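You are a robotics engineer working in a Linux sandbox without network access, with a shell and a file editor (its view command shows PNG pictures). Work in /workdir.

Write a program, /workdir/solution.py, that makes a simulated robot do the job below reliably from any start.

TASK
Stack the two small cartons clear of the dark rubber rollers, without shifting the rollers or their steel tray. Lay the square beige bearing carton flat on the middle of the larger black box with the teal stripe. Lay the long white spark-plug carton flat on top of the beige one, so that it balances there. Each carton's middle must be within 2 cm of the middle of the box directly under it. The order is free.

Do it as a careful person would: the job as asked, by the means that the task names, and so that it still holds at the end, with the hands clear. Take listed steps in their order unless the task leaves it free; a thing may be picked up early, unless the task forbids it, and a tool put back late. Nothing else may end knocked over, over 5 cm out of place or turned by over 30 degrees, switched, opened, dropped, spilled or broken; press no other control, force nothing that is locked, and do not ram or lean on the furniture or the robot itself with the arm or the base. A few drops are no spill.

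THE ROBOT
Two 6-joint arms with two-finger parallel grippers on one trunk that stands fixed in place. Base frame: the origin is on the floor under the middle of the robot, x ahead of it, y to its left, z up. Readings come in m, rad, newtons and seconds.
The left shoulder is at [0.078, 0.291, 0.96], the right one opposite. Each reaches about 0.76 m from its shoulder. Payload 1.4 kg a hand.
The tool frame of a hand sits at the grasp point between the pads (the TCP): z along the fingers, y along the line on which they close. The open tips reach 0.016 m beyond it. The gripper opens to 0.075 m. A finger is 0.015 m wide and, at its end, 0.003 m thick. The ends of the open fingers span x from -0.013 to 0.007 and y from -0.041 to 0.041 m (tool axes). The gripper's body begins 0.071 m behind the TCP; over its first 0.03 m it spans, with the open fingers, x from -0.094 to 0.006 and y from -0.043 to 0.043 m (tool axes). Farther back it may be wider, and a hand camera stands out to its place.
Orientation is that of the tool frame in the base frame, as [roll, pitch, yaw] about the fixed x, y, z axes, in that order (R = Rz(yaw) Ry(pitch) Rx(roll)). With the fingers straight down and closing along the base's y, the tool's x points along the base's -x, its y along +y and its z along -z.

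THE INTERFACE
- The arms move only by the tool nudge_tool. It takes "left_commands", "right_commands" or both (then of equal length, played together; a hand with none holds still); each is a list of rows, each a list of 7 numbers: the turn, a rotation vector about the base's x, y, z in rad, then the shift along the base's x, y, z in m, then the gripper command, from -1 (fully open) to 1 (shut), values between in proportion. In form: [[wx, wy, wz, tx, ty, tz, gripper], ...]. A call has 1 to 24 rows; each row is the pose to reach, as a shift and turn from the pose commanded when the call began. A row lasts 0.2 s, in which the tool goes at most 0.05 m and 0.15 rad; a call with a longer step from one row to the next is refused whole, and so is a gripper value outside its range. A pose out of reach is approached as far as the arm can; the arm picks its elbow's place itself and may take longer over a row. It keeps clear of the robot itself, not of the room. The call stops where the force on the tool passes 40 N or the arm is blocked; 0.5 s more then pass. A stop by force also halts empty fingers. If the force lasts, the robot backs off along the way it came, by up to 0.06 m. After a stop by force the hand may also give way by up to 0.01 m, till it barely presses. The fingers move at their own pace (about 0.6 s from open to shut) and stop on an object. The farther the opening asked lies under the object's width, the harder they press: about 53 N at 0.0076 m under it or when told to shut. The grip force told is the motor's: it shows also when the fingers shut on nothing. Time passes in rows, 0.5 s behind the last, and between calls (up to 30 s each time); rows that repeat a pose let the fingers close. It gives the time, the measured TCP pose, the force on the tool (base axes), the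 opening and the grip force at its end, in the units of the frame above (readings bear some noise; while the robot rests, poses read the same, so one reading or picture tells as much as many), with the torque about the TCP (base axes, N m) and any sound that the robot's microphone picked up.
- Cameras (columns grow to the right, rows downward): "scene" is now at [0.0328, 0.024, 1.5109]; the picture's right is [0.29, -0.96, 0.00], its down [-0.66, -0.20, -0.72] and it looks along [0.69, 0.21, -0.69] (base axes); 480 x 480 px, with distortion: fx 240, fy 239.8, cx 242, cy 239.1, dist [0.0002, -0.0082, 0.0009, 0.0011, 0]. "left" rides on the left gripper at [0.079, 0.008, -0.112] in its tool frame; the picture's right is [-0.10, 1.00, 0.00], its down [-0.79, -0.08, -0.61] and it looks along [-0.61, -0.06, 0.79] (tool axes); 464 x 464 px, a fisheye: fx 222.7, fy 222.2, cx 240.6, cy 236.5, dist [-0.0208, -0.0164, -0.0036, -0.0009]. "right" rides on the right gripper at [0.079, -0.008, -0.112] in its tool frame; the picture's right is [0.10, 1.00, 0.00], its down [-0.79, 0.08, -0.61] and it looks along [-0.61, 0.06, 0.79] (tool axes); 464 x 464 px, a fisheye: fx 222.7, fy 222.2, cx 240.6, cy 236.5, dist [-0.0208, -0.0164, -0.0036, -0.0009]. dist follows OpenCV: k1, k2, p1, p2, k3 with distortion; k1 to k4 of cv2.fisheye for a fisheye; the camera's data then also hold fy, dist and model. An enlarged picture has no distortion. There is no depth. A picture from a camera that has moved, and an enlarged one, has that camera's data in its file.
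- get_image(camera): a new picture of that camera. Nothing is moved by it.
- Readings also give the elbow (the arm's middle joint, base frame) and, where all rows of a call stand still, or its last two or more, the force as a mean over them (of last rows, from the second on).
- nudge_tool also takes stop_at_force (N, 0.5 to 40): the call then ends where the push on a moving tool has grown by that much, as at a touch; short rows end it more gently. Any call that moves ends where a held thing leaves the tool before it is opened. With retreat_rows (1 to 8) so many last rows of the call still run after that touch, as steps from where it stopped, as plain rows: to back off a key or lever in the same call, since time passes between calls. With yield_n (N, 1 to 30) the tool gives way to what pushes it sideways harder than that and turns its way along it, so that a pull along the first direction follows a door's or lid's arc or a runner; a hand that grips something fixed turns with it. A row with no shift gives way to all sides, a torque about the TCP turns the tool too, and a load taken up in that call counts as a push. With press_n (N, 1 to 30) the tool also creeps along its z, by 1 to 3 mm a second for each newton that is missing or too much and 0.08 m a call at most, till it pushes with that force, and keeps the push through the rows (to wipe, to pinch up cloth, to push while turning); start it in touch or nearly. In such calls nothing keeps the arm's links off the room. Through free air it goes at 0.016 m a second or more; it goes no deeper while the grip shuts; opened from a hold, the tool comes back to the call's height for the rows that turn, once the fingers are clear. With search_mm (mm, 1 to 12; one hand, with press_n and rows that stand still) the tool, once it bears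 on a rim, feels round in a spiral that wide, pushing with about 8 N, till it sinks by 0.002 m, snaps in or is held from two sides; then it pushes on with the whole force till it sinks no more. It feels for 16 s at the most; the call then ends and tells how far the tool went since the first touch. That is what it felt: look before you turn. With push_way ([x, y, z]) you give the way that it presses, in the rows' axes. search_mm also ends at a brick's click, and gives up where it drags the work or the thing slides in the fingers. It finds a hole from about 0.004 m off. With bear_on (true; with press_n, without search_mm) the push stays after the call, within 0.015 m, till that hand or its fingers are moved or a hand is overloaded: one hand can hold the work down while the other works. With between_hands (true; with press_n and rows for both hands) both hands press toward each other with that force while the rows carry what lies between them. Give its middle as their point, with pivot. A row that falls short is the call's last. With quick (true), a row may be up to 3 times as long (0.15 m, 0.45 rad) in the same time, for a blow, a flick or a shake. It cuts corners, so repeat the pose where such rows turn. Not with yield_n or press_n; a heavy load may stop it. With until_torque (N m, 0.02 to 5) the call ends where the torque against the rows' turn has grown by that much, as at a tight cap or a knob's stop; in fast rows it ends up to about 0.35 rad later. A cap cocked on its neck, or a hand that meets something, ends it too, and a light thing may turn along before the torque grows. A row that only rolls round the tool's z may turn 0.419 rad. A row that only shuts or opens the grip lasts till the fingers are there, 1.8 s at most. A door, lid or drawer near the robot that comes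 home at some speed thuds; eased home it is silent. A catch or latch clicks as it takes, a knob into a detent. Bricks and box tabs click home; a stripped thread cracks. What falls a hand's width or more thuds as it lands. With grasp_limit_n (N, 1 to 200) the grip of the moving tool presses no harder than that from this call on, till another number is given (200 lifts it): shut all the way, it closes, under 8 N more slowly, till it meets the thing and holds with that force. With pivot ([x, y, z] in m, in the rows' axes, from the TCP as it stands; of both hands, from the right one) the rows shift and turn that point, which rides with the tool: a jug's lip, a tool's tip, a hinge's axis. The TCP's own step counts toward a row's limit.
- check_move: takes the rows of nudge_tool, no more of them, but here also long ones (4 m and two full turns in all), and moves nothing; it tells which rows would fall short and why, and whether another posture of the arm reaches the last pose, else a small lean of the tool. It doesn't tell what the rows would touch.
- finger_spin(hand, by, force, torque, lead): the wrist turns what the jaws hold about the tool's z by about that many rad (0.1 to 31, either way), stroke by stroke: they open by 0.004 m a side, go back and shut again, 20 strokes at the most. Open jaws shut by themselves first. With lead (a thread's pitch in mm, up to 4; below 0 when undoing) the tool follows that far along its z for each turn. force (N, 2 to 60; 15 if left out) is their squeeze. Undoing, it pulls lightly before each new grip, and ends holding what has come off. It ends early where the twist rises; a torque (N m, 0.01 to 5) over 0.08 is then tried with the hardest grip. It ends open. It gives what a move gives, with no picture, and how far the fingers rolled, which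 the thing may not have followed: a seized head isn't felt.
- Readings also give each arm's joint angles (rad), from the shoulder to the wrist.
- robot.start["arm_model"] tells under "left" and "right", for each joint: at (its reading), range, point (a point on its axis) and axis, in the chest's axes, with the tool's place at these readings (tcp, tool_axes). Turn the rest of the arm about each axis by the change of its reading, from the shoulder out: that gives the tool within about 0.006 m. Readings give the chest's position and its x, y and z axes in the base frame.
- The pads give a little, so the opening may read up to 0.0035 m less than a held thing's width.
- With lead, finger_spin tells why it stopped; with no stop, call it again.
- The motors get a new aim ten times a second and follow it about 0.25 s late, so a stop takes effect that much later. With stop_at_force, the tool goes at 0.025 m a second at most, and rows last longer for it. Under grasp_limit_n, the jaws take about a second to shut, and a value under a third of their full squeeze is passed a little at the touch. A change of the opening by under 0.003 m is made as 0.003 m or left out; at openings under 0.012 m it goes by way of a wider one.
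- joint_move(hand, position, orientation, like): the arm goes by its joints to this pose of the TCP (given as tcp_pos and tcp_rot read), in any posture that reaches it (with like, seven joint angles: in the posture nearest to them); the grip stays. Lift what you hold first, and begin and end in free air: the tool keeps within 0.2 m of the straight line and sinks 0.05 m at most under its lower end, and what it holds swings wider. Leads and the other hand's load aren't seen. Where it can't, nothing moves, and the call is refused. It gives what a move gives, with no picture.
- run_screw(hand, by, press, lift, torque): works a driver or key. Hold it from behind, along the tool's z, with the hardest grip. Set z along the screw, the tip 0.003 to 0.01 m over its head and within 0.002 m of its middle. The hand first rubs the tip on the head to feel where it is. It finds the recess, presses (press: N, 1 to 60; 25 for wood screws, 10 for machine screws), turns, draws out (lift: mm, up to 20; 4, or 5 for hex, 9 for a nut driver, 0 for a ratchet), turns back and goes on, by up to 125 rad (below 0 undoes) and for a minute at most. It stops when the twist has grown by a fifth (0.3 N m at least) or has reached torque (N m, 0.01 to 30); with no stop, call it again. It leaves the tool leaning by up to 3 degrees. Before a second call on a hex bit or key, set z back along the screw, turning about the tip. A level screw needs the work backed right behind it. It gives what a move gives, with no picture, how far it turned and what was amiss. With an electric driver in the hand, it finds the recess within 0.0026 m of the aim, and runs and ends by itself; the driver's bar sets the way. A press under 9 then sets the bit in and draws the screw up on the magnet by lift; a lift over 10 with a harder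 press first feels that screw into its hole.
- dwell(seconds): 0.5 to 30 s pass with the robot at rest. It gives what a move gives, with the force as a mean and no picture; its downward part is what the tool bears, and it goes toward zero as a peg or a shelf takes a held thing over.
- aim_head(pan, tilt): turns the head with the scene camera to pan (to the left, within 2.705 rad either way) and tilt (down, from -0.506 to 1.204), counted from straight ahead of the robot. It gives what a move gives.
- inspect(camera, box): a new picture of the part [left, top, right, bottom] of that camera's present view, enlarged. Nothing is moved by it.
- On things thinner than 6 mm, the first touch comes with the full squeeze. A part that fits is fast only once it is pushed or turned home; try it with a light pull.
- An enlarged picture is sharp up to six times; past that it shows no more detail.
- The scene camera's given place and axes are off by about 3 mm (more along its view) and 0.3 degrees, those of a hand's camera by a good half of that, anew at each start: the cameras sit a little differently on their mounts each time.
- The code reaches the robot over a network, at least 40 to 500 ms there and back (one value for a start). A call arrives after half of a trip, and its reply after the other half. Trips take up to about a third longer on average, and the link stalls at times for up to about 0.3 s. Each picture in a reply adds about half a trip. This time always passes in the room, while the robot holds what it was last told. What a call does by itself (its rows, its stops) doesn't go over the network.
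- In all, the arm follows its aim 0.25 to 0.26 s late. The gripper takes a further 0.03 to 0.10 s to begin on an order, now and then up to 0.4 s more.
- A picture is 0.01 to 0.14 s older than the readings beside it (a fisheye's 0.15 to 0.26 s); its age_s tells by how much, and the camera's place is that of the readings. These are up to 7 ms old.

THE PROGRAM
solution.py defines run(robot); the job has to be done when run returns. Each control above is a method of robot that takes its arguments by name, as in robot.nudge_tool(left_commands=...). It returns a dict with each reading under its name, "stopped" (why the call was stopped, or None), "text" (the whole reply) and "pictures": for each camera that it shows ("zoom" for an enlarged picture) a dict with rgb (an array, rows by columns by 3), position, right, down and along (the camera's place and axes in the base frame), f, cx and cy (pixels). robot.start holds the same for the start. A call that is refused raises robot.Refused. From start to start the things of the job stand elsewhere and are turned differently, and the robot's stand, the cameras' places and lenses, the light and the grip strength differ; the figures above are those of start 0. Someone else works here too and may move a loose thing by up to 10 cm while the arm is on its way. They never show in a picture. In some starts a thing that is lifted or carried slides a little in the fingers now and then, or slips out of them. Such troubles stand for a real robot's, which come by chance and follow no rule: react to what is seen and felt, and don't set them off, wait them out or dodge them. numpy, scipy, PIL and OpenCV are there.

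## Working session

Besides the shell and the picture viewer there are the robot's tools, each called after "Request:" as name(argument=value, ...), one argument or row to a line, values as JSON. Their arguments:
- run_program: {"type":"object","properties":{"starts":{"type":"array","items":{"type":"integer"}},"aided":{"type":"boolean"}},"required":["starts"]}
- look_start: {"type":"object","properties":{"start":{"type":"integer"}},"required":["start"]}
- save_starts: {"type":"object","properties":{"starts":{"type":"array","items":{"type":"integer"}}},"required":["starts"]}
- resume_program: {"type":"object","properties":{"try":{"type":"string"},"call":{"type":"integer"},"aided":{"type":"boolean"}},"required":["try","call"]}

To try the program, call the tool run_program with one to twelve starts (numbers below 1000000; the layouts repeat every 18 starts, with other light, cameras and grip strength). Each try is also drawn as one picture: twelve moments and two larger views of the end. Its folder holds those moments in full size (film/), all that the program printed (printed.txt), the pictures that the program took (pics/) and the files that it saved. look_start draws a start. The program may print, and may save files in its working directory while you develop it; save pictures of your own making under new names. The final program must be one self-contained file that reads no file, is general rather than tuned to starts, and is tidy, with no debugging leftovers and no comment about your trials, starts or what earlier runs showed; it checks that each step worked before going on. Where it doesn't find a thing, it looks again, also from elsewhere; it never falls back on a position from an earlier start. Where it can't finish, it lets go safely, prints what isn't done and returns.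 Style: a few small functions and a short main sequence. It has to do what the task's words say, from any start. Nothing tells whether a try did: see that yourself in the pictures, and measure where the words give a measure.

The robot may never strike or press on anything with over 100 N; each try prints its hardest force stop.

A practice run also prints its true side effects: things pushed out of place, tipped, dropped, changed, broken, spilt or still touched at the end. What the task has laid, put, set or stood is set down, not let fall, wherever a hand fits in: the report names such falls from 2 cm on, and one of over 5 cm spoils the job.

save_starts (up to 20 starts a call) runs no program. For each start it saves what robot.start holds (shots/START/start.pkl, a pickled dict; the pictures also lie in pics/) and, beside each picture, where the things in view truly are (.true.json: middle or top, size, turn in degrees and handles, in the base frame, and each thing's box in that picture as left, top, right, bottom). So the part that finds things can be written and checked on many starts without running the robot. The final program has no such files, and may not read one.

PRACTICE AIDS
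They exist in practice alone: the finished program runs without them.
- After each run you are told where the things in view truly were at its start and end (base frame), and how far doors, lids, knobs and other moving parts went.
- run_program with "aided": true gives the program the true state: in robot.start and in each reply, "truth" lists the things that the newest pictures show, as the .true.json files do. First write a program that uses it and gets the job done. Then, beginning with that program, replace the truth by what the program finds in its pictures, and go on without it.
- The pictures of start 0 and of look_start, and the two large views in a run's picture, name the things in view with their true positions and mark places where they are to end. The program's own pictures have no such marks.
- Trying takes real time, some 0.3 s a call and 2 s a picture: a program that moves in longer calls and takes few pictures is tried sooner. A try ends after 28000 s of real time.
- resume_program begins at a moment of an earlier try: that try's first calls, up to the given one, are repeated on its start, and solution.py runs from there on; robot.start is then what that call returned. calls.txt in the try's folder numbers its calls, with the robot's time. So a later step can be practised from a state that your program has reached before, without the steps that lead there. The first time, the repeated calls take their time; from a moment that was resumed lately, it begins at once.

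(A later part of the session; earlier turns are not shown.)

Request:
run_program(
  starts=[47,60,4,5,7,8,9,10,12,13],
  aided=true,
)

```text
start 47: the program ran to its end; ended at 140 s after 102 calls; force stops 0; side effects: none; picture: runs/009_start47/film.png
truly, at the start (base frame, m): bearing box middle [0.643, -0.072, 0.842], turned 0.0 degrees; brake shoe box middle [0.546, 0.092, 0.82], turned 138.0 degrees; spark plug box middle [0.537, -0.09, 0.85], turned 0.0 degrees; blast air valve middle [0.338, 0.38, 0.935], turned to -0.0 degrees (shut 0.0, open 90.0); handlebar grip middle [0.57, -0.127, 0.819], turned 0.0 degrees; handlebar grip middle [0.57, -0.09, 0.819], turned 0.0 degrees; steel parts tray middle [0.57, -0.09, 0.812], turned 0.0 degrees; handlebar grip middle [0.57, -0.053, 0.819], turned 0.0 degrees; filter press door middle [0.724, 0.037, 0.934], turned to 0.0 degrees (shut 0.0, open 110.0)
truly, at the end (base frame, m): bearing box middle [0.545, 0.09, 0.85], turned 35.0 degrees; brake shoe box middle [0.546, 0.092, 0.82], turned 138.0 degrees; spark plug box middle [0.545, 0.093, 0.874], turned 41.0 degrees; blast air valve middle [0.338, 0.38, 0.935], turned to -0.0 degrees (shut 0.0, open 90.0); handlebar grip middle [0.57, -0.127, 0.819], turned 0.0 degrees
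truly, parts that move: blast air valve turns from 0 (shut) to 90 (open) degrees: -0 at the start, -0 to -0 on the way, -0 at the end; filter press door turns from 0 (shut) to 110 (open) degrees: 0 at the start, 0 to 0 on the way, 0 at the end; filter press key slides from 0 (shut) to 4 (open) mm: -0 at the start, -0 to -0 on the way, -0 at the end; filter press ram slides from 0 (shut) to 155 (open) mm: 0 at the start, 0 to 0 on the way, 0 at the end; waste oil bucket handle turns from 93 (shut) to -93 (open) degrees: 93 at the start, 93 to 93 on the way, 93 at the end
Both cartons are stacked on the black box.

start 60: the program ran to its end; ended at 144 s after 88 calls; force stops 0; side effects: none; picture: runs/009_start60/film.png
truly, at the start (base frame, m): bearing box middle [0.693, -0.072, 0.842], turned 0.0 degrees; brake shoe box middle [0.626, 0.066, 0.82], turned -91.0 degrees; spark plug box middle [0.587, -0.09, 0.85], turned 0.0 degrees; blast air valve middle [0.388, 0.38, 0.935], turned to -0.0 degrees (shut 0.0, open 90.0); handlebar grip middle [0.62, -0.053, 0.819], turned 0.0 degrees; handlebar grip middle [0.62, -0.127, 0.819], turned 0.0 degrees; handlebar grip middle [0.62, -0.09, 0.819], turned 0.0 degrees; steel parts tray middle [0.62, -0.09, 0.812], turned 0.0 degrees
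truly, at the end (base frame, m): bearing box middle [0.624, 0.066, 0.85], turned 10.0 degrees; brake shoe box middle [0.626, 0.066, 0.82], turned -91.0 degrees; spark plug box middle [0.623, 0.068, 0.874], turned 32.0 degrees; blast air valve middle [0.388, 0.38, 0.935], turned to -0.0 degrees (shut 0.0, open 90.0)
truly, parts that move: blast air valve turns from 0 (shut) to 90 (open) degrees: -0 at the start, -0 to -0 on the way, -0 at the end; filter press door turns from 0 (shut) to 110 (open) degrees: 0 at the start, 0 to 0 on the way, 0 at the end; filter press key slides from 0 (shut) to 4 (open) mm: -0 at the start, -0 to -0 on the way, -0 at the end; filter press ram slides from 0 (shut) to 155 (open) mm: 0 at the start, 0 to 0 on the way, 0 at the end; waste oil bucket handle turns from 93 (shut) to -93 (open) degrees: 93 at the start, 93 to 93 on the way, 93 at the end
Both cartons are stacked on the black box.

start 4: the program ran to its end; ended at 151 s after 108 calls; force stops 0; side effects: none; picture: runs/009_start4/film.png
truly, at the start (base frame, m): bearing box middle [0.643, -0.022, 0.842], turned 0.0 degrees; brake shoe box middle [0.583, 0.169, 0.82], turned 71.0 degrees; spark plug box middle [0.537, -0.04, 0.85], turned 0.0 degrees; blast air valve middle [0.338, 0.43, 0.935], turned to -0.0 degrees (shut 0.0, open 90.0); handlebar grip middle [0.57, -0.077, 0.819], turned 0.0 degrees; handlebar grip middle [0.57, -0.04, 0.819], turned 0.0 degrees; steel parts tray middle [0.57, -0.04, 0.812], turned 0.0 degrees; handlebar grip middle [0.57, -0.003, 0.819], turned 0.0 degrees; filter press door middle [0.724, 0.087, 0.934], turned to 0.0 degrees (shut 0.0, open 110.0)
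truly, at the end (base frame, m): bearing box middle [0.587, 0.171, 0.85], turned -9.0 degrees; brake shoe box middle [0.583, 0.169, 0.82], turned 71.0 degrees; spark plug box middle [0.584, 0.172, 0.874], turned -11.0 degrees
truly, parts that move: blast air valve turns from 0 (shut) to 90 (open) degrees: -0 at the start, -0 to -0 on the way, -0 at the end; filter press door turns from 0 (shut) to 110 (open) degrees: 0 at the start, 0 to 0 on the way, 0 at the end; filter press key slides from 0 (shut) to 4 (open) mm: -0 at the start, -0 to -0 on the way, -0 at the end; filter press ram slides from 0 (shut) to 155 (open) mm: 0 at the start, 0 to 0 on the way, 0 at the end; waste oil bucket handle turns from 93 (shut) to -93 (open) degrees: 93 at the start, 93 to 93 on the way, 93 at the end
Both cartons are stacked on the black box.

start 5: the program ran to its end; ended at 151 s after 112 calls; force stops 0; side effects: none; picture: runs/009_start5/film.png
truly, at the start (base frame, m): bearing box middle [0.643, -0.022, 0.842], turned 0.0 degrees; brake shoe box middle [0.658, 0.155, 0.82], turned 85.0 degrees; spark plug box middle [0.537, -0.04, 0.85], turned 0.0 degrees; handlebar grip middle [0.57, -0.077, 0.819], turned 0.0 degrees; blast air valve middle [0.338, 0.43, 0.935], turned to -0.0 degrees (shut 0.0, open 90.0); handlebar grip middle [0.57, -0.04, 0.819], turned 0.0 degrees; steel parts tray middle [0.57, -0.04, 0.812], turned 0.0 degrees; handlebar grip middle [0.57, -0.003, 0.819], turned 0.0 degrees; filter press door middle [0.724, 0.087, 0.934], turned to 0.0 degrees (shut 0.0, open 110.0); filter press key middle [0.726, 0.09, 1.13], slid to -0.0 (shut 0.0, open 0.004)
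truly, at the end (base frame, m): bearing box middle [0.657, 0.158, 0.85], turned -10.0 degrees; brake shoe box middle [0.658, 0.155, 0.82], turned 85.0 degrees; spark plug box middle [0.656, 0.158, 0.874], turned -12.0 degrees; blast air valve middle [0.338, 0.43, 0.935], turned to -0.0 degrees (shut 0.0, open 90.0)
truly, parts that move: blast air valve turns from 0 (shut) to 90 (open) degrees: -0 at the start, -0 to -0 on the way, -0 at the end; filter press door turns from 0 (shut) to 110 (open) degrees: 0 at the start, 0 to 0 on the way, 0 at the end; filter press key slides from 0 (shut) to 4 (open) mm: -0 at the start, -0 to -0 on the way, -0 at the end; filter press ram slides from 0 (shut) to 155 (open) mm: 0 at the start, 0 to 0 on the way, 0 at the end; waste oil bucket handle turns from 93 (shut) to -93 (open) degrees: 93 at the start, 93 to 93 on the way, 93 at the end
Both cartons are stacked on the black box.

start 7: the program ran to its end; ended at 127 s after 95 calls; force stops 0; side effects: none; picture: runs/009_start7/film.png
truly, at the start (base frame, m): bearing box middle [0.643, -0.022, 0.842], turned 0.0 degrees; brake shoe box middle [0.563, 0.175, 0.82], turned -134.0 degrees; spark plug box middle [0.537, -0.04, 0.85], turned 0.0 degrees; blast air valve middle [0.338, 0.43, 0.935], turned to -0.0 degrees (shut 0.0, open 90.0); handlebar grip middle [0.57, -0.003, 0.819], turned 0.0 degrees; handlebar grip middle [0.57, -0.04, 0.819], turned 0.0 degrees; steel parts tray middle [0.57, -0.04, 0.812], turned 0.0 degrees; handlebar grip middle [0.57, -0.077, 0.819], turned 0.0 degrees; filter press door middle [0.724, 0.087, 0.934], turned to 0.0 degrees (shut 0.0, open 110.0)
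truly, at the end (base frame, m): bearing box middle [0.561, 0.179, 0.85], turned -10.0 degrees; brake shoe box middle [0.563, 0.175, 0.82], turned -134.0 degrees; spark plug box middle [0.56, 0.181, 0.874], turned -11.0 degrees; blast air valve middle [0.338, 0.43, 0.935], turned to -0.0 degrees (shut 0.0, open 90.0)
truly, parts that move: blast air valve turns from 0 (shut) to 90 (open) degrees: -0 at the start, -0 to -0 on the way, -0 at the end; filter press door turns from 0 (shut) to 110 (open) degrees: 0 at the start, 0 to 0 on the way, 0 at the end; filter press key slides from 0 (shut) to 4 (open) mm: -0 at the start, -0 to -0 on the way, -0 at the end; filter press ram slides from 0 (shut) to 155 (open) mm: 0 at the start, 0 to 0 on the way, 0 at the end; waste oil bucket handle turns from 93 (shut) to -93 (open) degrees: 93 at the start, 93 to 93 on the way, 93 at the end
Both cartons are stacked on the black box.

start 8: the program ran to its end; ended at 124 s after 96 calls; force stops 0; side effects: none; picture: runs/009_start8/film.png
truly, at the start (base frame, m): bearing box middle [0.643, -0.022, 0.842], turned 0.0 degrees; brake shoe box middle [0.528, 0.124, 0.82], turned -15.0 degrees; spark plug box middle [0.537, -0.04, 0.85], turned 0.0 degrees; blast air valve middle [0.338, 0.43, 0.935], turned to -0.0 degrees (shut 0.0, open 90.0); handlebar grip middle [0.57, -0.077, 0.819], turned 0.0 degrees; handlebar grip middle [0.57, -0.04, 0.819], turned 0.0 degrees; steel parts tray middle [0.57, -0.04, 0.812], turned 0.0 degrees; handlebar grip middle [0.57, -0.003, 0.819], turned 0.0 degrees; filter press door middle [0.724, 0.087, 0.934], turned to 0.0 degrees (shut 0.0, open 110.0)
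truly, at the end (base frame, m): bearing box middle [0.527, 0.125, 0.85], turned -19.0 degrees; brake shoe box middle [0.528, 0.124, 0.82], turned -15.0 degrees; spark plug box middle [0.526, 0.128, 0.874], turned -20.0 degrees
truly, parts that move: blast air valve turns from 0 (shut) to 90 (open) degrees: -0 at the start, -0 to -0 on the way, -0 at the end; filter press door turns from 0 (shut) to 110 (open) degrees: 0 at the start, 0 to 0 on the way, 0 at the end; filter press key slides from 0 (shut) to 4 (open) mm: -0 at the start, -0 to -0 on the way, -0 at the end; filter press ram slides from 0 (shut) to 155 (open) mm: 0 at the start, 0 to 0 on the way, 0 at the end; waste oil bucket handle turns from 93 (shut) to -93 (open) degrees: 93 at the start, 93 to 93 on the way, 93 at the end
Both cartons are stacked on the black box.

start 9: the program ran to its end; ended at 139 s after 102 calls; force stops 0; side effects: none; picture: runs/009_start9/film.png
truly, at the start (base frame, m): bearing box middle [0.643, -0.072, 0.842], turned 0.0 degrees; brake shoe box middle [0.636, 0.122, 0.82], turned -171.0 degrees; spark plug box middle [0.537, -0.09, 0.85], turned 0.0 degrees; blast air valve middle [0.338, 0.38, 0.935], turned to -0.0 degrees (shut 0.0, open 90.0); handlebar grip middle [0.57, -0.127, 0.819], turned 0.0 degrees; handlebar grip middle [0.57, -0.09, 0.819], turned 0.0 degrees; steel parts tray middle [0.57, -0.09, 0.812], turned 0.0 degrees; handlebar grip middle [0.57, -0.053, 0.819], turned 0.0 degrees; filter press door middle [0.724, 0.037, 0.934], turned to 0.0 degrees (shut 0.0, open 110.0)
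truly, at the end (base frame, m): bearing box middle [0.631, 0.119, 0.85], turned 31.0 degrees; brake shoe box middle [0.636, 0.122, 0.82], turned -171.0 degrees; spark plug box middle [0.632, 0.126, 0.874], turned -7.0 degrees; handlebar grip middle [0.57, -0.127, 0.819], turned 0.0 degrees
truly, parts that move: blast air valve turns from 0 (shut) to 90 (open) degrees: -0 at the start, -0 to -0 on the way, -0 at the end; filter press door turns from 0 (shut) to 110 (open) degrees: 0 at the start, 0 to 0 on the way, 0 at the end; filter press key slides from 0 (shut) to 4 (open) mm: -0 at the start, -0 to -0 on the way, -0 at the end; filter press ram slides from 0 (shut) to 155 (open) mm: 0 at the start, 0 to 0 on the way, 0 at the end; waste oil bucket handle turns from 93 (shut) to -93 (open) degrees: 93 at the start, 93 to 93 on the way, 93 at the end
Both cartons are stacked on the black box.

start 10: the program ran to its end; ended at 131 s after 89 calls; force stops 0; side effects: none; picture: runs/009_start10/film.png
truly, at the start (base frame, m): bearing box middle [0.643, -0.022, 0.842], turned 0.0 degrees; brake shoe box middle [0.582, 0.179, 0.82], turned -22.0 degrees; spark plug box middle [0.537, -0.04, 0.85], turned 0.0 degrees; blast air valve middle [0.338, 0.43, 0.935], turned to -0.0 degrees (shut 0.0, open 90.0); handlebar grip middle [0.57, -0.077, 0.819], turned 0.0 degrees; handlebar grip middle [0.57, -0.04, 0.819], turned 0.0 degrees; steel parts tray middle [0.57, -0.04, 0.812], turned 0.0 degrees; handlebar grip middle [0.57, -0.003, 0.819], turned 0.0 degrees; filter press door middle [0.724, 0.087, 0.934], turned to 0.0 degrees (shut 0.0, open 110.0)
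truly, at the end (base frame, m): bearing box middle [0.584, 0.177, 0.85], turned 0.0 degrees; brake shoe box middle [0.582, 0.179, 0.82], turned -22.0 degrees; spark plug box middle [0.584, 0.178, 0.874], turned -11.0 degrees
truly, parts that move: blast air valve turns from 0 (shut) to 90 (open) degrees: -0 at the start, -0 to -0 on the way, -0 at the end; filter press door turns from 0 (shut) to 110 (open) degrees: 0 at the start, 0 to 0 on the way, 0 at the end; filter press key slides from 0 (shut) to 4 (open) mm: -0 at the start, -0 to -0 on the way, -0 at the end; filter press ram slides from 0 (shut) to 155 (open) mm: 0 at the start, 0 to 0 on the way, 0 at the end; waste oil bucket handle turns from 93 (shut) to -93 (open) degrees: 93 at the start, 93 to 93 on the way, 93 at the end
Both cartons are stacked on the black box.

start 12: the program ran to its end; ended at 135 s after 96 calls; force stops 0; side effects: none; picture: runs/009_start12/film.png
truly, at the start (base frame, m): bearing box middle [0.643, 0.028, 0.842], turned 0.0 degrees; brake shoe box middle [0.557, 0.194, 0.82], turned -2.0 degrees; spark plug box middle [0.537, 0.01, 0.85], turned 0.0 degrees; blast air valve middle [0.338, 0.48, 0.935], turned to -0.0 degrees (shut 0.0, open 90.0); handlebar grip middle [0.57, 0.047, 0.819], turned 0.0 degrees; handlebar grip middle [0.57, 0.01, 0.819], turned 0.0 degrees; handlebar grip middle [0.57, -0.027, 0.819], turned 0.0 degrees; steel parts tray middle [0.57, 0.01, 0.812], turned 0.0 degrees; filter press door middle [0.724, 0.137, 0.934], turned to 0.0 degrees (shut 0.0, open 110.0)
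truly, at the end (base frame, m): bearing box middle [0.556, 0.198, 0.85], turned -7.0 degrees; brake shoe box middle [0.557, 0.194, 0.82], turned -2.0 degrees; spark plug box middle [0.556, 0.203, 0.874], turned -11.0 degrees; blast air valve middle [0.338, 0.48, 0.935], turned to -0.0 degrees (shut 0.0, open 90.0)
truly, parts that move: blast air valve turns from 0 (shut) to 90 (open) degrees: -0 at the start, -0 to -0 on the way, -0 at the end; filter press door turns from 0 (shut) to 110 (open) degrees: 0 at the start, 0 to 0 on the way, 0 at the end; filter press key slides from 0 (shut) to 4 (open) mm: -0 at the start, -0 to -0 on the way, -0 at the end; filter press ram slides from 0 (shut) to 155 (open) mm: 0 at the start, 0 to 0 on the way, 0 at the end; waste oil bucket handle turns from 93 (shut) to -93 (open) degrees: 93 at the start, 93 to 93 on the way, 93 at the end
Both cartons are stacked on the black box.

start 13: the program ran to its end; ended at 135 s after 98 calls; force stops 0; side effects: none; picture: runs/009_start13/film.png
truly, at the start (base frame, m): bearing box middle [0.643, -0.022, 0.842], turned 0.0 degrees; brake shoe box middle [0.652, 0.136, 0.82], turned 98.0 degrees; spark plug box middle [0.537, -0.04, 0.85], turned 0.0 degrees; blast air valve middle [0.338, 0.43, 0.935], turned to -0.0 degrees (shut 0.0, open 90.0); handlebar grip middle [0.57, -0.077, 0.819], turned 0.0 degrees; handlebar grip middle [0.57, -0.04, 0.819], turned 0.0 degrees; steel parts tray middle [0.57, -0.04, 0.812], turned 0.0 degrees; handlebar grip middle [0.57, -0.003, 0.819], turned 0.0 degrees; filter press door middle [0.724, 0.087, 0.934], turned to 0.0 degrees (shut 0.0, open 110.0)
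truly, at the end (base frame, m): bearing box middle [0.649, 0.138, 0.85], turned -18.0 degrees; brake shoe box middle [0.652, 0.136, 0.82], turned 98.0 degrees; spark plug box middle [0.646, 0.142, 0.874], turned -20.0 degrees
truly, parts that move: blast air valve turns from 0 (shut) to 90 (open) degrees: -0 at the start, -0 to -0 on the way, -0 at the end; filter press door turns from 0 (shut) to 110 (open) degrees: 0 at the start, 0 to 0 on the way, 0 at the end; filter press key slides from 0 (shut) to 4 (open) mm: -0 at the start, -0 to -0 on the way, -0 at the end; filter press ram slides from 0 (shut) to 155 (open) mm: 0 at the start, 0 to 0 on the way, 0 at the end; waste oil bucket handle turns from 93 (shut) to -93 (open) degrees: 93 at the start, 93 to 93 on the way, 93 at the end
Both cartons are stacked on the black box.
```

```bash
cd /workdir; ls; ls dev; ls runs 2>/dev/null | head -50; wc -l dev/p*.py solution.py
```

```text
dev
pics
runs
shots
solution.py
start0
build.sh
core.py
debug.py
kin.py
mkzoom.py
mont.py
old
p1_see.py
p2_find.py
p3_plan.py
p4_act.py
show.py
stackview.py
summ.py
t_hand.py
t_plan.py
t_scene.py
t_zoom.py
tr.sh
viz.py
002_start0
003_start0
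004_start102
004_start20
004_start3
004_start41
004_start62
004_start83
005_start0
006_start0
007_start1
007_start2
007_start22
007_start3
007_start47
007_start60
008_start47
009_start10
009_start12
009_start13
009_start4
009_start47
009_start5
009_start60
009_start7
009_start8
009_start9
  242 dev/p1_see.py
  132 dev/p2_find.py
  157 dev/p3_plan.py
  250 dev/p4_act.py
  857 solution.py
 1638 total
```

```bash
cd /workdir/dev; cat p1_see.py p2_find.py
```

```text
"""Stack the bearing carton on the black box and the spark-plug carton on the bearing carton."""
from collections import namedtuple
from itertools import product

import cv2
import numpy as np
from numpy.linalg import inv, norm
from scipy.spatial.transform import Rotation

# Poses are 4x4 matrices in the base frame; lengths are in metres.
SIZE = {
    "beige": np.array([0.055, 0.055, 0.020]),
    "white": np.array([0.085, 0.028, 0.028]),
    "black": np.array([0.140, 0.090, 0.040]),
    "tray": np.array([0.180, 0.130, 0.025]),
    "press": np.array([0.160, 0.180, 0.260]),
    "table": np.array([0.500, 0.600, 0.030]),
}
STRIPE = (-0.0137, 0.018)  # the teal band across the black box's top
ROLLER_MIDDLES, ROLLER_RADIUS = np.array([(0, y, 0.007) for y in (-0.037, 0, 0.037)]), 0.0165  # in the tray
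BASE = {"beige": "black", "white": "beige"}  # what each carton is to lie on
CARTONS = tuple(BASE)
TABLE_TOP = 0.80
DEG = np.pi / 180
RNG = np.random.default_rng(0)


# ---------------------------------------------------------------- geometry

def pose(shift=(0, 0, 0), turn=(0, 0, 0)):
    """Pose(s) from shift(s) and rotation vector(s)."""
    shift, turn = np.broadcast_arrays(np.asarray(shift, float), np.asarray(turn, float))
    out = np.zeros(shift.shape[:-1] + (4, 4))
    out[..., :3, :3] = Rotation.from_rotvec(turn.reshape(-1, 3).copy()).as_matrix().reshape(turn.shape + (3,))
    out[..., :3, 3], out[..., 3, 3] = shift, 1
    return out


def apply(poses, points):
    return points @ np.swapaxes(poses[..., :3, :3], -1, -2) + poses[..., None, :3, 3]


def ramp(value, low, high):
    return np.clip((value - low) / (high - low), 0, 1)


def unit(vectors):
    return vectors / norm(vectors, axis=-1, keepdims=True)


def difference(start, goal):
    """The shift and the rotation vector, in base axes, that lead from one pose to another."""
    return goal[:3, 3] - start[:3, 3], Rotation.from_matrix(goal[:3, :3] @ start[:3, :3].T).as_rotvec()


def between(start, goal, pace):
    """Poses along the straight way from one pose to another, no farther apart than the pace."""
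    shift, turn = difference(start, goal)
    share = np.linspace(0, 1, int(max(norm(shift), 0.1 * norm(turn)) / pace) + 2)[:, None]
    return pose(start[:3, 3] + share * shift, share * turn) @ pose(-start[:3, 3]) @ start


def boxes_of(things, without=()):
    return [(place, SIZE[name]) for name, place in things.items() if name not in without]


def distance(points, boxes):
    """Signed distance from each point to the nearest of the boxes (pose, size)."""
    nearest = np.full(points.shape[:-1], np.inf)
    for place, size in boxes:
        over = abs((points - place[:3, 3]) @ place[:3, :3]) - np.asarray(size) / 2
        nearest = np.minimum(nearest, norm(over.clip(0), axis=-1) + over.max(-1).clip(None, 0))
    return nearest


def hidden(eye, points, boxes):
    """Which points are behind one of the boxes (pose, size), seen from the eye."""
    out = np.zeros(len(points), bool)
    for place, size in boxes:
        start, ends = apply(inv(place), eye[None]), apply(inv(place), points)
        cuts = (np.outer((-0.5, 0.5), np.asarray(size) - 0.003)[:, None] - start) / (ends - start + 1e-12)
        enter, leave = cuts.min(0).max(1), cuts.max(0).min(1)
        out |= (enter < leave) & (leave > 0) & (enter < 1)
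    return out


# ---------------------------------------------------------------- seeing

SLOPES = 12  # edge maps, one for each direction of a line in the picture
COLOURS = ("beige", "white", "black", "teal", "press", "table", "rubber")


def edge_maps(rgb):
    """For each slope, how clearly a straight edge runs through each pixel (0 to 1)."""
    img = cv2.GaussianBlur(rgb.astype(np.float32), (0, 0), 0.7)
    light = cv2.GaussianBlur(img.mean(2), (0, 0), 5) + 25
    img = cv2.transform(img, np.array([[0.33, 0.33, 0.33], [1, -1, 0], [0.5, 0.5, -1]]))
    dx, dy = (cv2.Sobel(img, -1, *d, scale=1 / 8) for d in ((1, 0), (0, 1)))
    v, u = np.mgrid[-6:7, -6:7]
    maps = []
    for slope in np.arange(SLOPES) * np.pi / SLOPES:
        c, s = float(np.cos(slope)), float(np.sin(slope))
        line = np.exp(-((u * c + v * s) / 4) ** 2 - ((v * c - u * s) / 0.7) ** 2)
        maps.append(norm(cv2.filter2D(dy * c - dx * s, -1, line / line.sum()), axis=2) / light)
    strongest = cv2.dilate(np.max(maps, 0), np.ones((5, 5)))
    return [(m / (strongest + 0.012)) ** 2 for m in maps]


def colour_maps(rgb):
    """How well each pixel fits each of COLOURS, judged against the picture's own grey."""
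    log = np.log(cv2.GaussianBlur(rgb.astype(np.float32), (0, 0), 1) + 8)
    tone = np.dstack([log[..., 0] - log[..., 1], log[..., 1] - log[..., 2], log.mean(2)])
    red, yellow, light = np.moveaxis(tone - np.median(tone[rgb.max(2) > 25], 0), 2, 0)
    teal = ramp(red, -0.15, -0.35) * ramp(yellow, 0.2, 0.08)
    return [
        ramp(yellow, 0.07, 0.17) * ramp(red, -0.08, 0.02) * ramp(red, 0.5, 0.35) * ramp(light, -0.8, 0.2),
        ramp(light, 0.1, 0.75) * ramp(yellow, 0.18, 0.08),
        ramp(light, 0.0, -0.35) * ramp(np.hypot(red, yellow), 0.4, 0.25),
        cv2.morphologyEx(teal, cv2.MORPH_CLOSE, np.ones((13, 13))),
        ramp(red, -0.1, -0.25) * ramp(yellow, 0.05, 0.2),
        ramp(abs(light), 0.5, 0.25) * ramp(np.hypot(red, yellow), 0.2, 0.1),
        ramp(light, -0.35, -0.65) * ramp(np.hypot(red, yellow), 0.25, 0.15),
    ]


class View:
    """A picture, as edge and colour maps at three degrees of blur, with its camera."""

    def __init__(self, camera, frame=np.eye(4)):
        self.camera, self.eye = camera, apply(frame, np.array([camera["position"]]))[0]
        self.axes = frame[:3, :3] @ np.array([camera[k] for k in ("right", "down", "along")]).T
        self.height, self.width = camera["rgb"].shape[:2]
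        edges, colours = edge_maps(camera["rgb"]), colour_maps(camera["rgb"])
        self.levels = []
        for blur in (3, 1, 0):
            wide = [cv2.dilate(m, np.ones((2 * blur + 1,) * 2)) for m in edges] + colours
            maps = [cv2.GaussianBlur(m, (0, 0), blur + 0.3)[1:-1, 1:-1] for m in wide]
            self.levels.append(np.vstack([np.pad(m, 1) for m in maps]).astype(np.float32))

    def project(self, points):
        cam = self.camera
        x, y, z = np.moveaxis(((points - self.eye) @ self.axes).astype(np.float32), -1, 0)
        if cam.get("model") == "fisheye":
            side = np.hypot(x, y) + 1e-9
            angle = np.arctan2(side, z).clip(0, 1.4)
            scale = angle * np.polyval(np.float32([*cam["dist"][::-1], 1]), angle ** 2) / side
        else:
            scale = 1 / np.maximum(z, 1e-3)
        return np.stack([cam["cx"] + cam["f"] * x * scale, cam["cy"] + cam.get("fy", cam["f"]) * y * scale], -1)

    def shows(self, pixels):
        inside = ((pixels > 4) & (pixels < (self.width - 5, self.height - 5))).all(-1)
        if self.camera.get("model") == "fisheye":
            inside &= norm(pixels - (self.camera["cx"], self.camera["cy"]), axis=-1) < 0.485 * self.width
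        return inside

    def match(self, level, marks, poses):
        """How well the marks meet their maps for each of the poses (0 to 1)."""
        points, layers, weights = marks
        pixels = self.project(apply(poses, points))
        u = pixels[..., 0].clip(0, self.width - 1)
        v = pixels[..., 1].clip(0, self.height - 1) + self.height * layers
        return cv2.remap(self.levels[level], u.astype(np.float32), v.astype(np.float32), cv2.INTER_LINEAR) @ weights


def outline(name, eye):
    """Edges (start, end, weight) and coloured spots of a box that face the eye, in the box's frame."""
    half, axes = SIZE[name] / 2, np.eye(3)
    edges, spots = [], []
    for a, b, c in ((0, 1, 2), (1, 2, 0), (2, 0, 1)):
        for sb, sc in product((-1, 1), repeat=2):
            faces = int(sb * eye[b] > half[b]) + int(sc * eye[c] > half[c])
            middle = (sb * axes[b] + sc * axes[c]) * half
            if faces:
                edges.append((middle - axes[a] * half, middle + axes[a] * half, 1 / faces))
        facing = (abs(eye[a]) - half[a]) / norm(eye) * half[b] * half[c]
        for u, v in product((-0.8, -0.27, 0.27, 0.8), repeat=2):
            if facing > 0:
                spots.append(((np.sign(eye[a]) * axes[a] + u * axes[b] + v * axes[c]) * half, name, facing))
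    if name == "black" and eye[2] > half[2]:
        edges += [(np.array([-half[0], y, half[2]]), np.array([half[0], y, half[2]]), 1) for y in STRIPE]
        spots = [s for s in spots if s[0][2] < half[2] or abs(s[0][1]) > 0.02]
        share = sum(s[2] for s in spots) / 16
        spots += [((x, y, half[2]), "teal", share) for x in np.linspace(-0.06, 0.06, 8) for y in (-0.007, 0.011)]
    if name == "tray":
        spots = [((x, y, 0.02), "rubber", 1) for x in (-0.04, -0.015, 0.015, 0.04) for y in (-0.043, -0.03, 0)]
        spots += [((x, y, -half[2]), "table", 1) for x in (-0.11, 0.12) for y in (-0.08, 0, 0.08)]
        for middle, side in product(ROLLER_MIDDLES, (-1, 1)):
            rim = middle + side * ROLLER_RADIUS * unit(np.cross(axes[0], eye - middle))
            edges.append((rim - 0.06 * axes[0], rim + 0.06 * axes[0], 0.6))
    return edges, spots


def marks_of(view, name, place, boxes=()):
    """Points of a box that the view should show, the map that each should meet, and their weights."""
    edges, spots = outline(name, apply(inv(place), view.eye[None])[0])
    steps = np.linspace(0.08, 0.92, 8)[:, None]
    rim = apply(place, np.vstack([a + steps * (b - a) for a, b, _ in edges]))
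    ahead = apply(place, np.vstack([a + (steps + 0.05) * (b - a) for a, b, _ in edges]))
    run = view.project(ahead) - view.project(rim)
    slopes = np.round(np.arctan2(run[:, 1], run[:, 0]) / np.pi * SLOPES) % SLOPES
    along = np.sqrt(norm(run, axis=1) + 1e-6) * np.repeat([e[2] for e in edges], len(steps))
    area = np.array([s[2] for s in spots])
    points = np.vstack([rim, apply(place, np.array([s[0] for s in spots]))])
    layers = np.r_[slopes, [SLOPES + COLOURS.index(s[1]) for s in spots]]
    weights = np.r_[0.7 * along / along.sum(), 0.3 * area / area.sum()]
    seen = view.shows(view.project(points)) & ~hidden(view.eye, points, boxes)
    return points, layers, weights * seen / max(weights @ seen, 0.4)


def fit(view, things, frame, spread, boxes=(), names=None):
    """The common move that lays the things on their picture, and their match (by differential evolution).

    spread: how far they may be off, as three shifts along and three turns about the frame's axes.
    boxes: what else may hide them.  names: the things that count, if not all do.
    """
    def moves(z):
        return frame @ pose(z[:, :3] * spread[:3], z[:, 3:] * spread[3:]) @ inv(frame)

    def marks_after(move):
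        moved = {name: move @ place for name, place in things.items()}
        each = [marks_of(view, name, moved[name], [*boxes, *boxes_of(moved, [name])]) for name in names or things]
        points, layers, weights = (np.concatenate(part) for part in zip(*each))
        return apply(inv(move), points), layers, weights / max(weights.sum(), 1)

    def score(z):
        return view.match(level, marks, moves(z)) - 0.004 * (z ** 2).sum(1)

    count = 250 if len(names or things) > 1 else 150
    crowd, best = RNG.normal(size=(count * 10, 6)) * (np.asarray(spread) > 0), np.eye(4)
    for level in range(3):
        marks = marks_after(best)
        crowd = crowd[np.argsort(-score(crowd))[:count]]
        scores = score(crowd)
        for _ in range(20):
            leaders = crowd[RNG.choice(np.argsort(-scores)[:count // 4], count)]
            step = leaders - crowd + RNG.permutation(crowd) - RNG.permutation(crowd)
            trial = crowd + RNG.uniform(0.3, 1, (count, 1)) * step
            gain = score(trial) - scores
            crowd[gain > 0], scores = trial[gain > 0], scores + gain.clip(0)
        best = moves(crowd[[scores.argmax()]])[0]
    return best, float(view.match(2, marks_after(best), best[None])[0])


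def best_fit(view, name, guesses, spread, boxes=()):
    """The best fit of a box from several first guesses, as (pose, match)."""
    found = []
    for place in guesses:
        frame = pose(place[:3, 3])
        if spread is ALONG_SIGHT:
            frame[:3, :3] = view.axes
        move, match = fit(view, {name: place}, frame, spread, boxes)
        found.append((move @ place, match))
    return max(found, key=lambda one: one[1])


def scan(view, name, places, steps):
    """Shift each of the poses over a small level grid; gives the five that meet the picture best."""
    grid = pose(0.008 * np.array(list(product(range(-steps, steps + 1), range(-steps, steps + 1), [0]))))
    scores = np.array([view.match(0, marks_of(view, name, place), grid) for place in places])
    return [grid[scores[i].argmax()] @ places[i] for i in np.argsort(-scores.max(1))[:5]]


def turned(name, middle):
    return [pose(middle, (0, 0, turn * DEG)) for turn in range(*TURNS[name], 15)]


def find(view, name, middle, reach, boxes=()):
    """Search the table round the middle for a box; gives its pose and match."""
    height = TABLE_TOP + (0.04 if name in CARTONS else SIZE[name][2] / 2)
    xs, ys = (np.arange(0.06 - r, r, 0.12) + m for m, r in zip(middle, reach))
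    guesses = scan(view, name, [place for spot in product(xs, ys, [height]) for place in turned(name, spot)], 7)
    return best_fit(view, name, guesses, ALONG_SIGHT if name in CARTONS else ON_LEVEL, boxes)


# ---------------------------------------------------------------- the workplace

ON_LEVEL = (0.008, 0.008, 0, 0, 0, 0.15)  # spreads for fit: a box that stands on a known level
ALONG_SIGHT = (0.007, 0.007, 0.025, 0.15, 0.15, 0.15)  # a carton that may lie anyhow
TURNS = {"press": (0, 1), "tray": (-45, 46), "black": (0, 360), "beige": (0, 90), "white": (0, 180)}  # degrees
FOUND = {"press": 0.45, "tray": 0.42, "black": 0.42, "beige": 0.44, "white": 0.56, "beige under white": 0.37}
FLAT_BONUS = 0.12  # a carton is taken to lie flat unless a leaning one matches better by this much
# Fixed parts of the workplace, counted from the middle of the green press.
TABLE = (-0.114, -0.122, -0.145)
FIXTURES = (
    ((-0.185, 0.54, 0.07), (0.53, 0.60, 0.52)),  # blast cabinet
    ((-0.47, 0.34, 0.005), (0.04, 0.06, 0.08)),  # its valve
    ((-0.105, -0.065, 0.02), (0.04, 0.02, 0.12)),  # handle of the press
    ((-0.02, -0.34, -0.05), (0.26, 0.17, 0.16)),  # corner with the jug
)
ROLLERS = ((0, 0, 0.007), (0.12, 0.107, 0.033))  # counted from the middle of the tray


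def solids(world, without=()):
    """All that the hands have to keep clear of, as boxes."""
    fixed = [(pose(world["press"][:3, 3] + middle), size) for middle, size in FIXTURES]
    return [*fixed, (world["tray"] @ pose(ROLLERS[0]), ROLLERS[1]), *boxes_of(world, without)]


def work_middle(press):
    """The middle of the table's front part, where the work lies."""
    return np.r_[press[:2, 3] + TABLE[:2] - (0.08, 0), TABLE_TOP]


def skin(name):
    """Points all over a box, in its frame."""
    return np.array([p for p in product(np.linspace(-1, 1, 5), repeat=3) if max(map(abs, p)) == 1]) * SIZE[name] / 2


def lean(place):
    return np.arccos(min(abs(place[2, 2]), 1))


def levelled(place, middle):
    return pose(middle, (0, 0, np.arctan2(place[1, 0], place[0, 0])))


def settle(view, world, name, place, match, boxes):
    """One picture tells distance badly, so slide a carton along the line of sight till it rests on something.

    It is taken to lie flat where that fits the picture about as well.
    """
    sight, around, half = unit(place[:3, 3] - view.eye), solids(world, [name]), SIZE[name][2] / 2
    slides = np.linspace(-0.04, 0.04, 81)
    places = pose(np.outer(slides, sight)) @ place
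    gaps = distance(apply(places, skin(name)), around).min(1)
    options = [(places[np.argmin(abs(gaps) + 0.05 * abs(slides))], match - FLAT_BONUS)]
    for support, size in around:
        slide = (support[2, 3] + size[2] / 2 + half - place[2, 3]) / sight[2]
        flat = levelled(place, place[:3, 3] + slide * sight)
        if abs(slide) < 0.07 and abs(distance(flat[:3, 3], around) - half) < 0.002:
            options.append(best_fit(view, name, [flat], ON_LEVEL, boxes))
    return max(options, key=lambda option: option[1])[0]


def stack_in(view, black, loose):
    """The cartons as a stack on the black box, if that fits the view about as well as the white's loose fit; or {}."""
    stack = {}
    for name, rise in (("white", 0.054), ("beige", 0.03)):
        stack[name], match = best_fit(view, name, turned(name, black[:3, 3] + (0, 0, rise)), ON_LEVEL, boxes_of(stack))
        if match < (max(loose - FLAT_BONUS, FOUND[name]) if name == "white" else FOUND["beige under white"]):
            return {}
    return stack


def read_table(view, world):
    """Look in a view for the things that the world still lacks, and put those that are found into it."""
    seen, fits = {}, {}
    for name in ("white", "beige", "black", "tray"):
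        if name not in world:
            boxes = boxes_of(seen, ["black"])
            fits[name] = (*find(view, name, work_middle(world["press"]), (0.18, 0.3), boxes), boxes)
            if fits[name][1] > FOUND[name]:
                seen[name] = fits[name][0]
    world.update({name: seen[name] for name in seen if name not in CARTONS})
    if "tray" in world and "black" in world:
        if "white" in fits and "beige" in fits:
            world.update(stack_in(view, world["black"], fits["white"][1]))
        for name in CARTONS:
            if name in seen and name not in world:
                world[name] = settle(view, world, name, *fits[name])


def pixel_box(view, middle, radius):
    u, v = view.project(middle)
    half = min(view.camera["f"] * radius / norm(middle - view.eye), u, v, view.width - u, view.height - v)
    return [round(float(side)) for side in (u - half, v - half, u + half, v + half)]


def rests_on(world, name, within):
    """Whether a carton lies flat on top of its base, within that distance of the middle."""
    offset = (world[name] - world[BASE[name]])[:3, 3]
    gap = offset[2] - (SIZE[name][2] + SIZE[BASE[name]][2]) / 2
    return norm(offset[:2]) < within and abs(gap) < 0.006 and lean(world[name]) < 8 * DEG
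```

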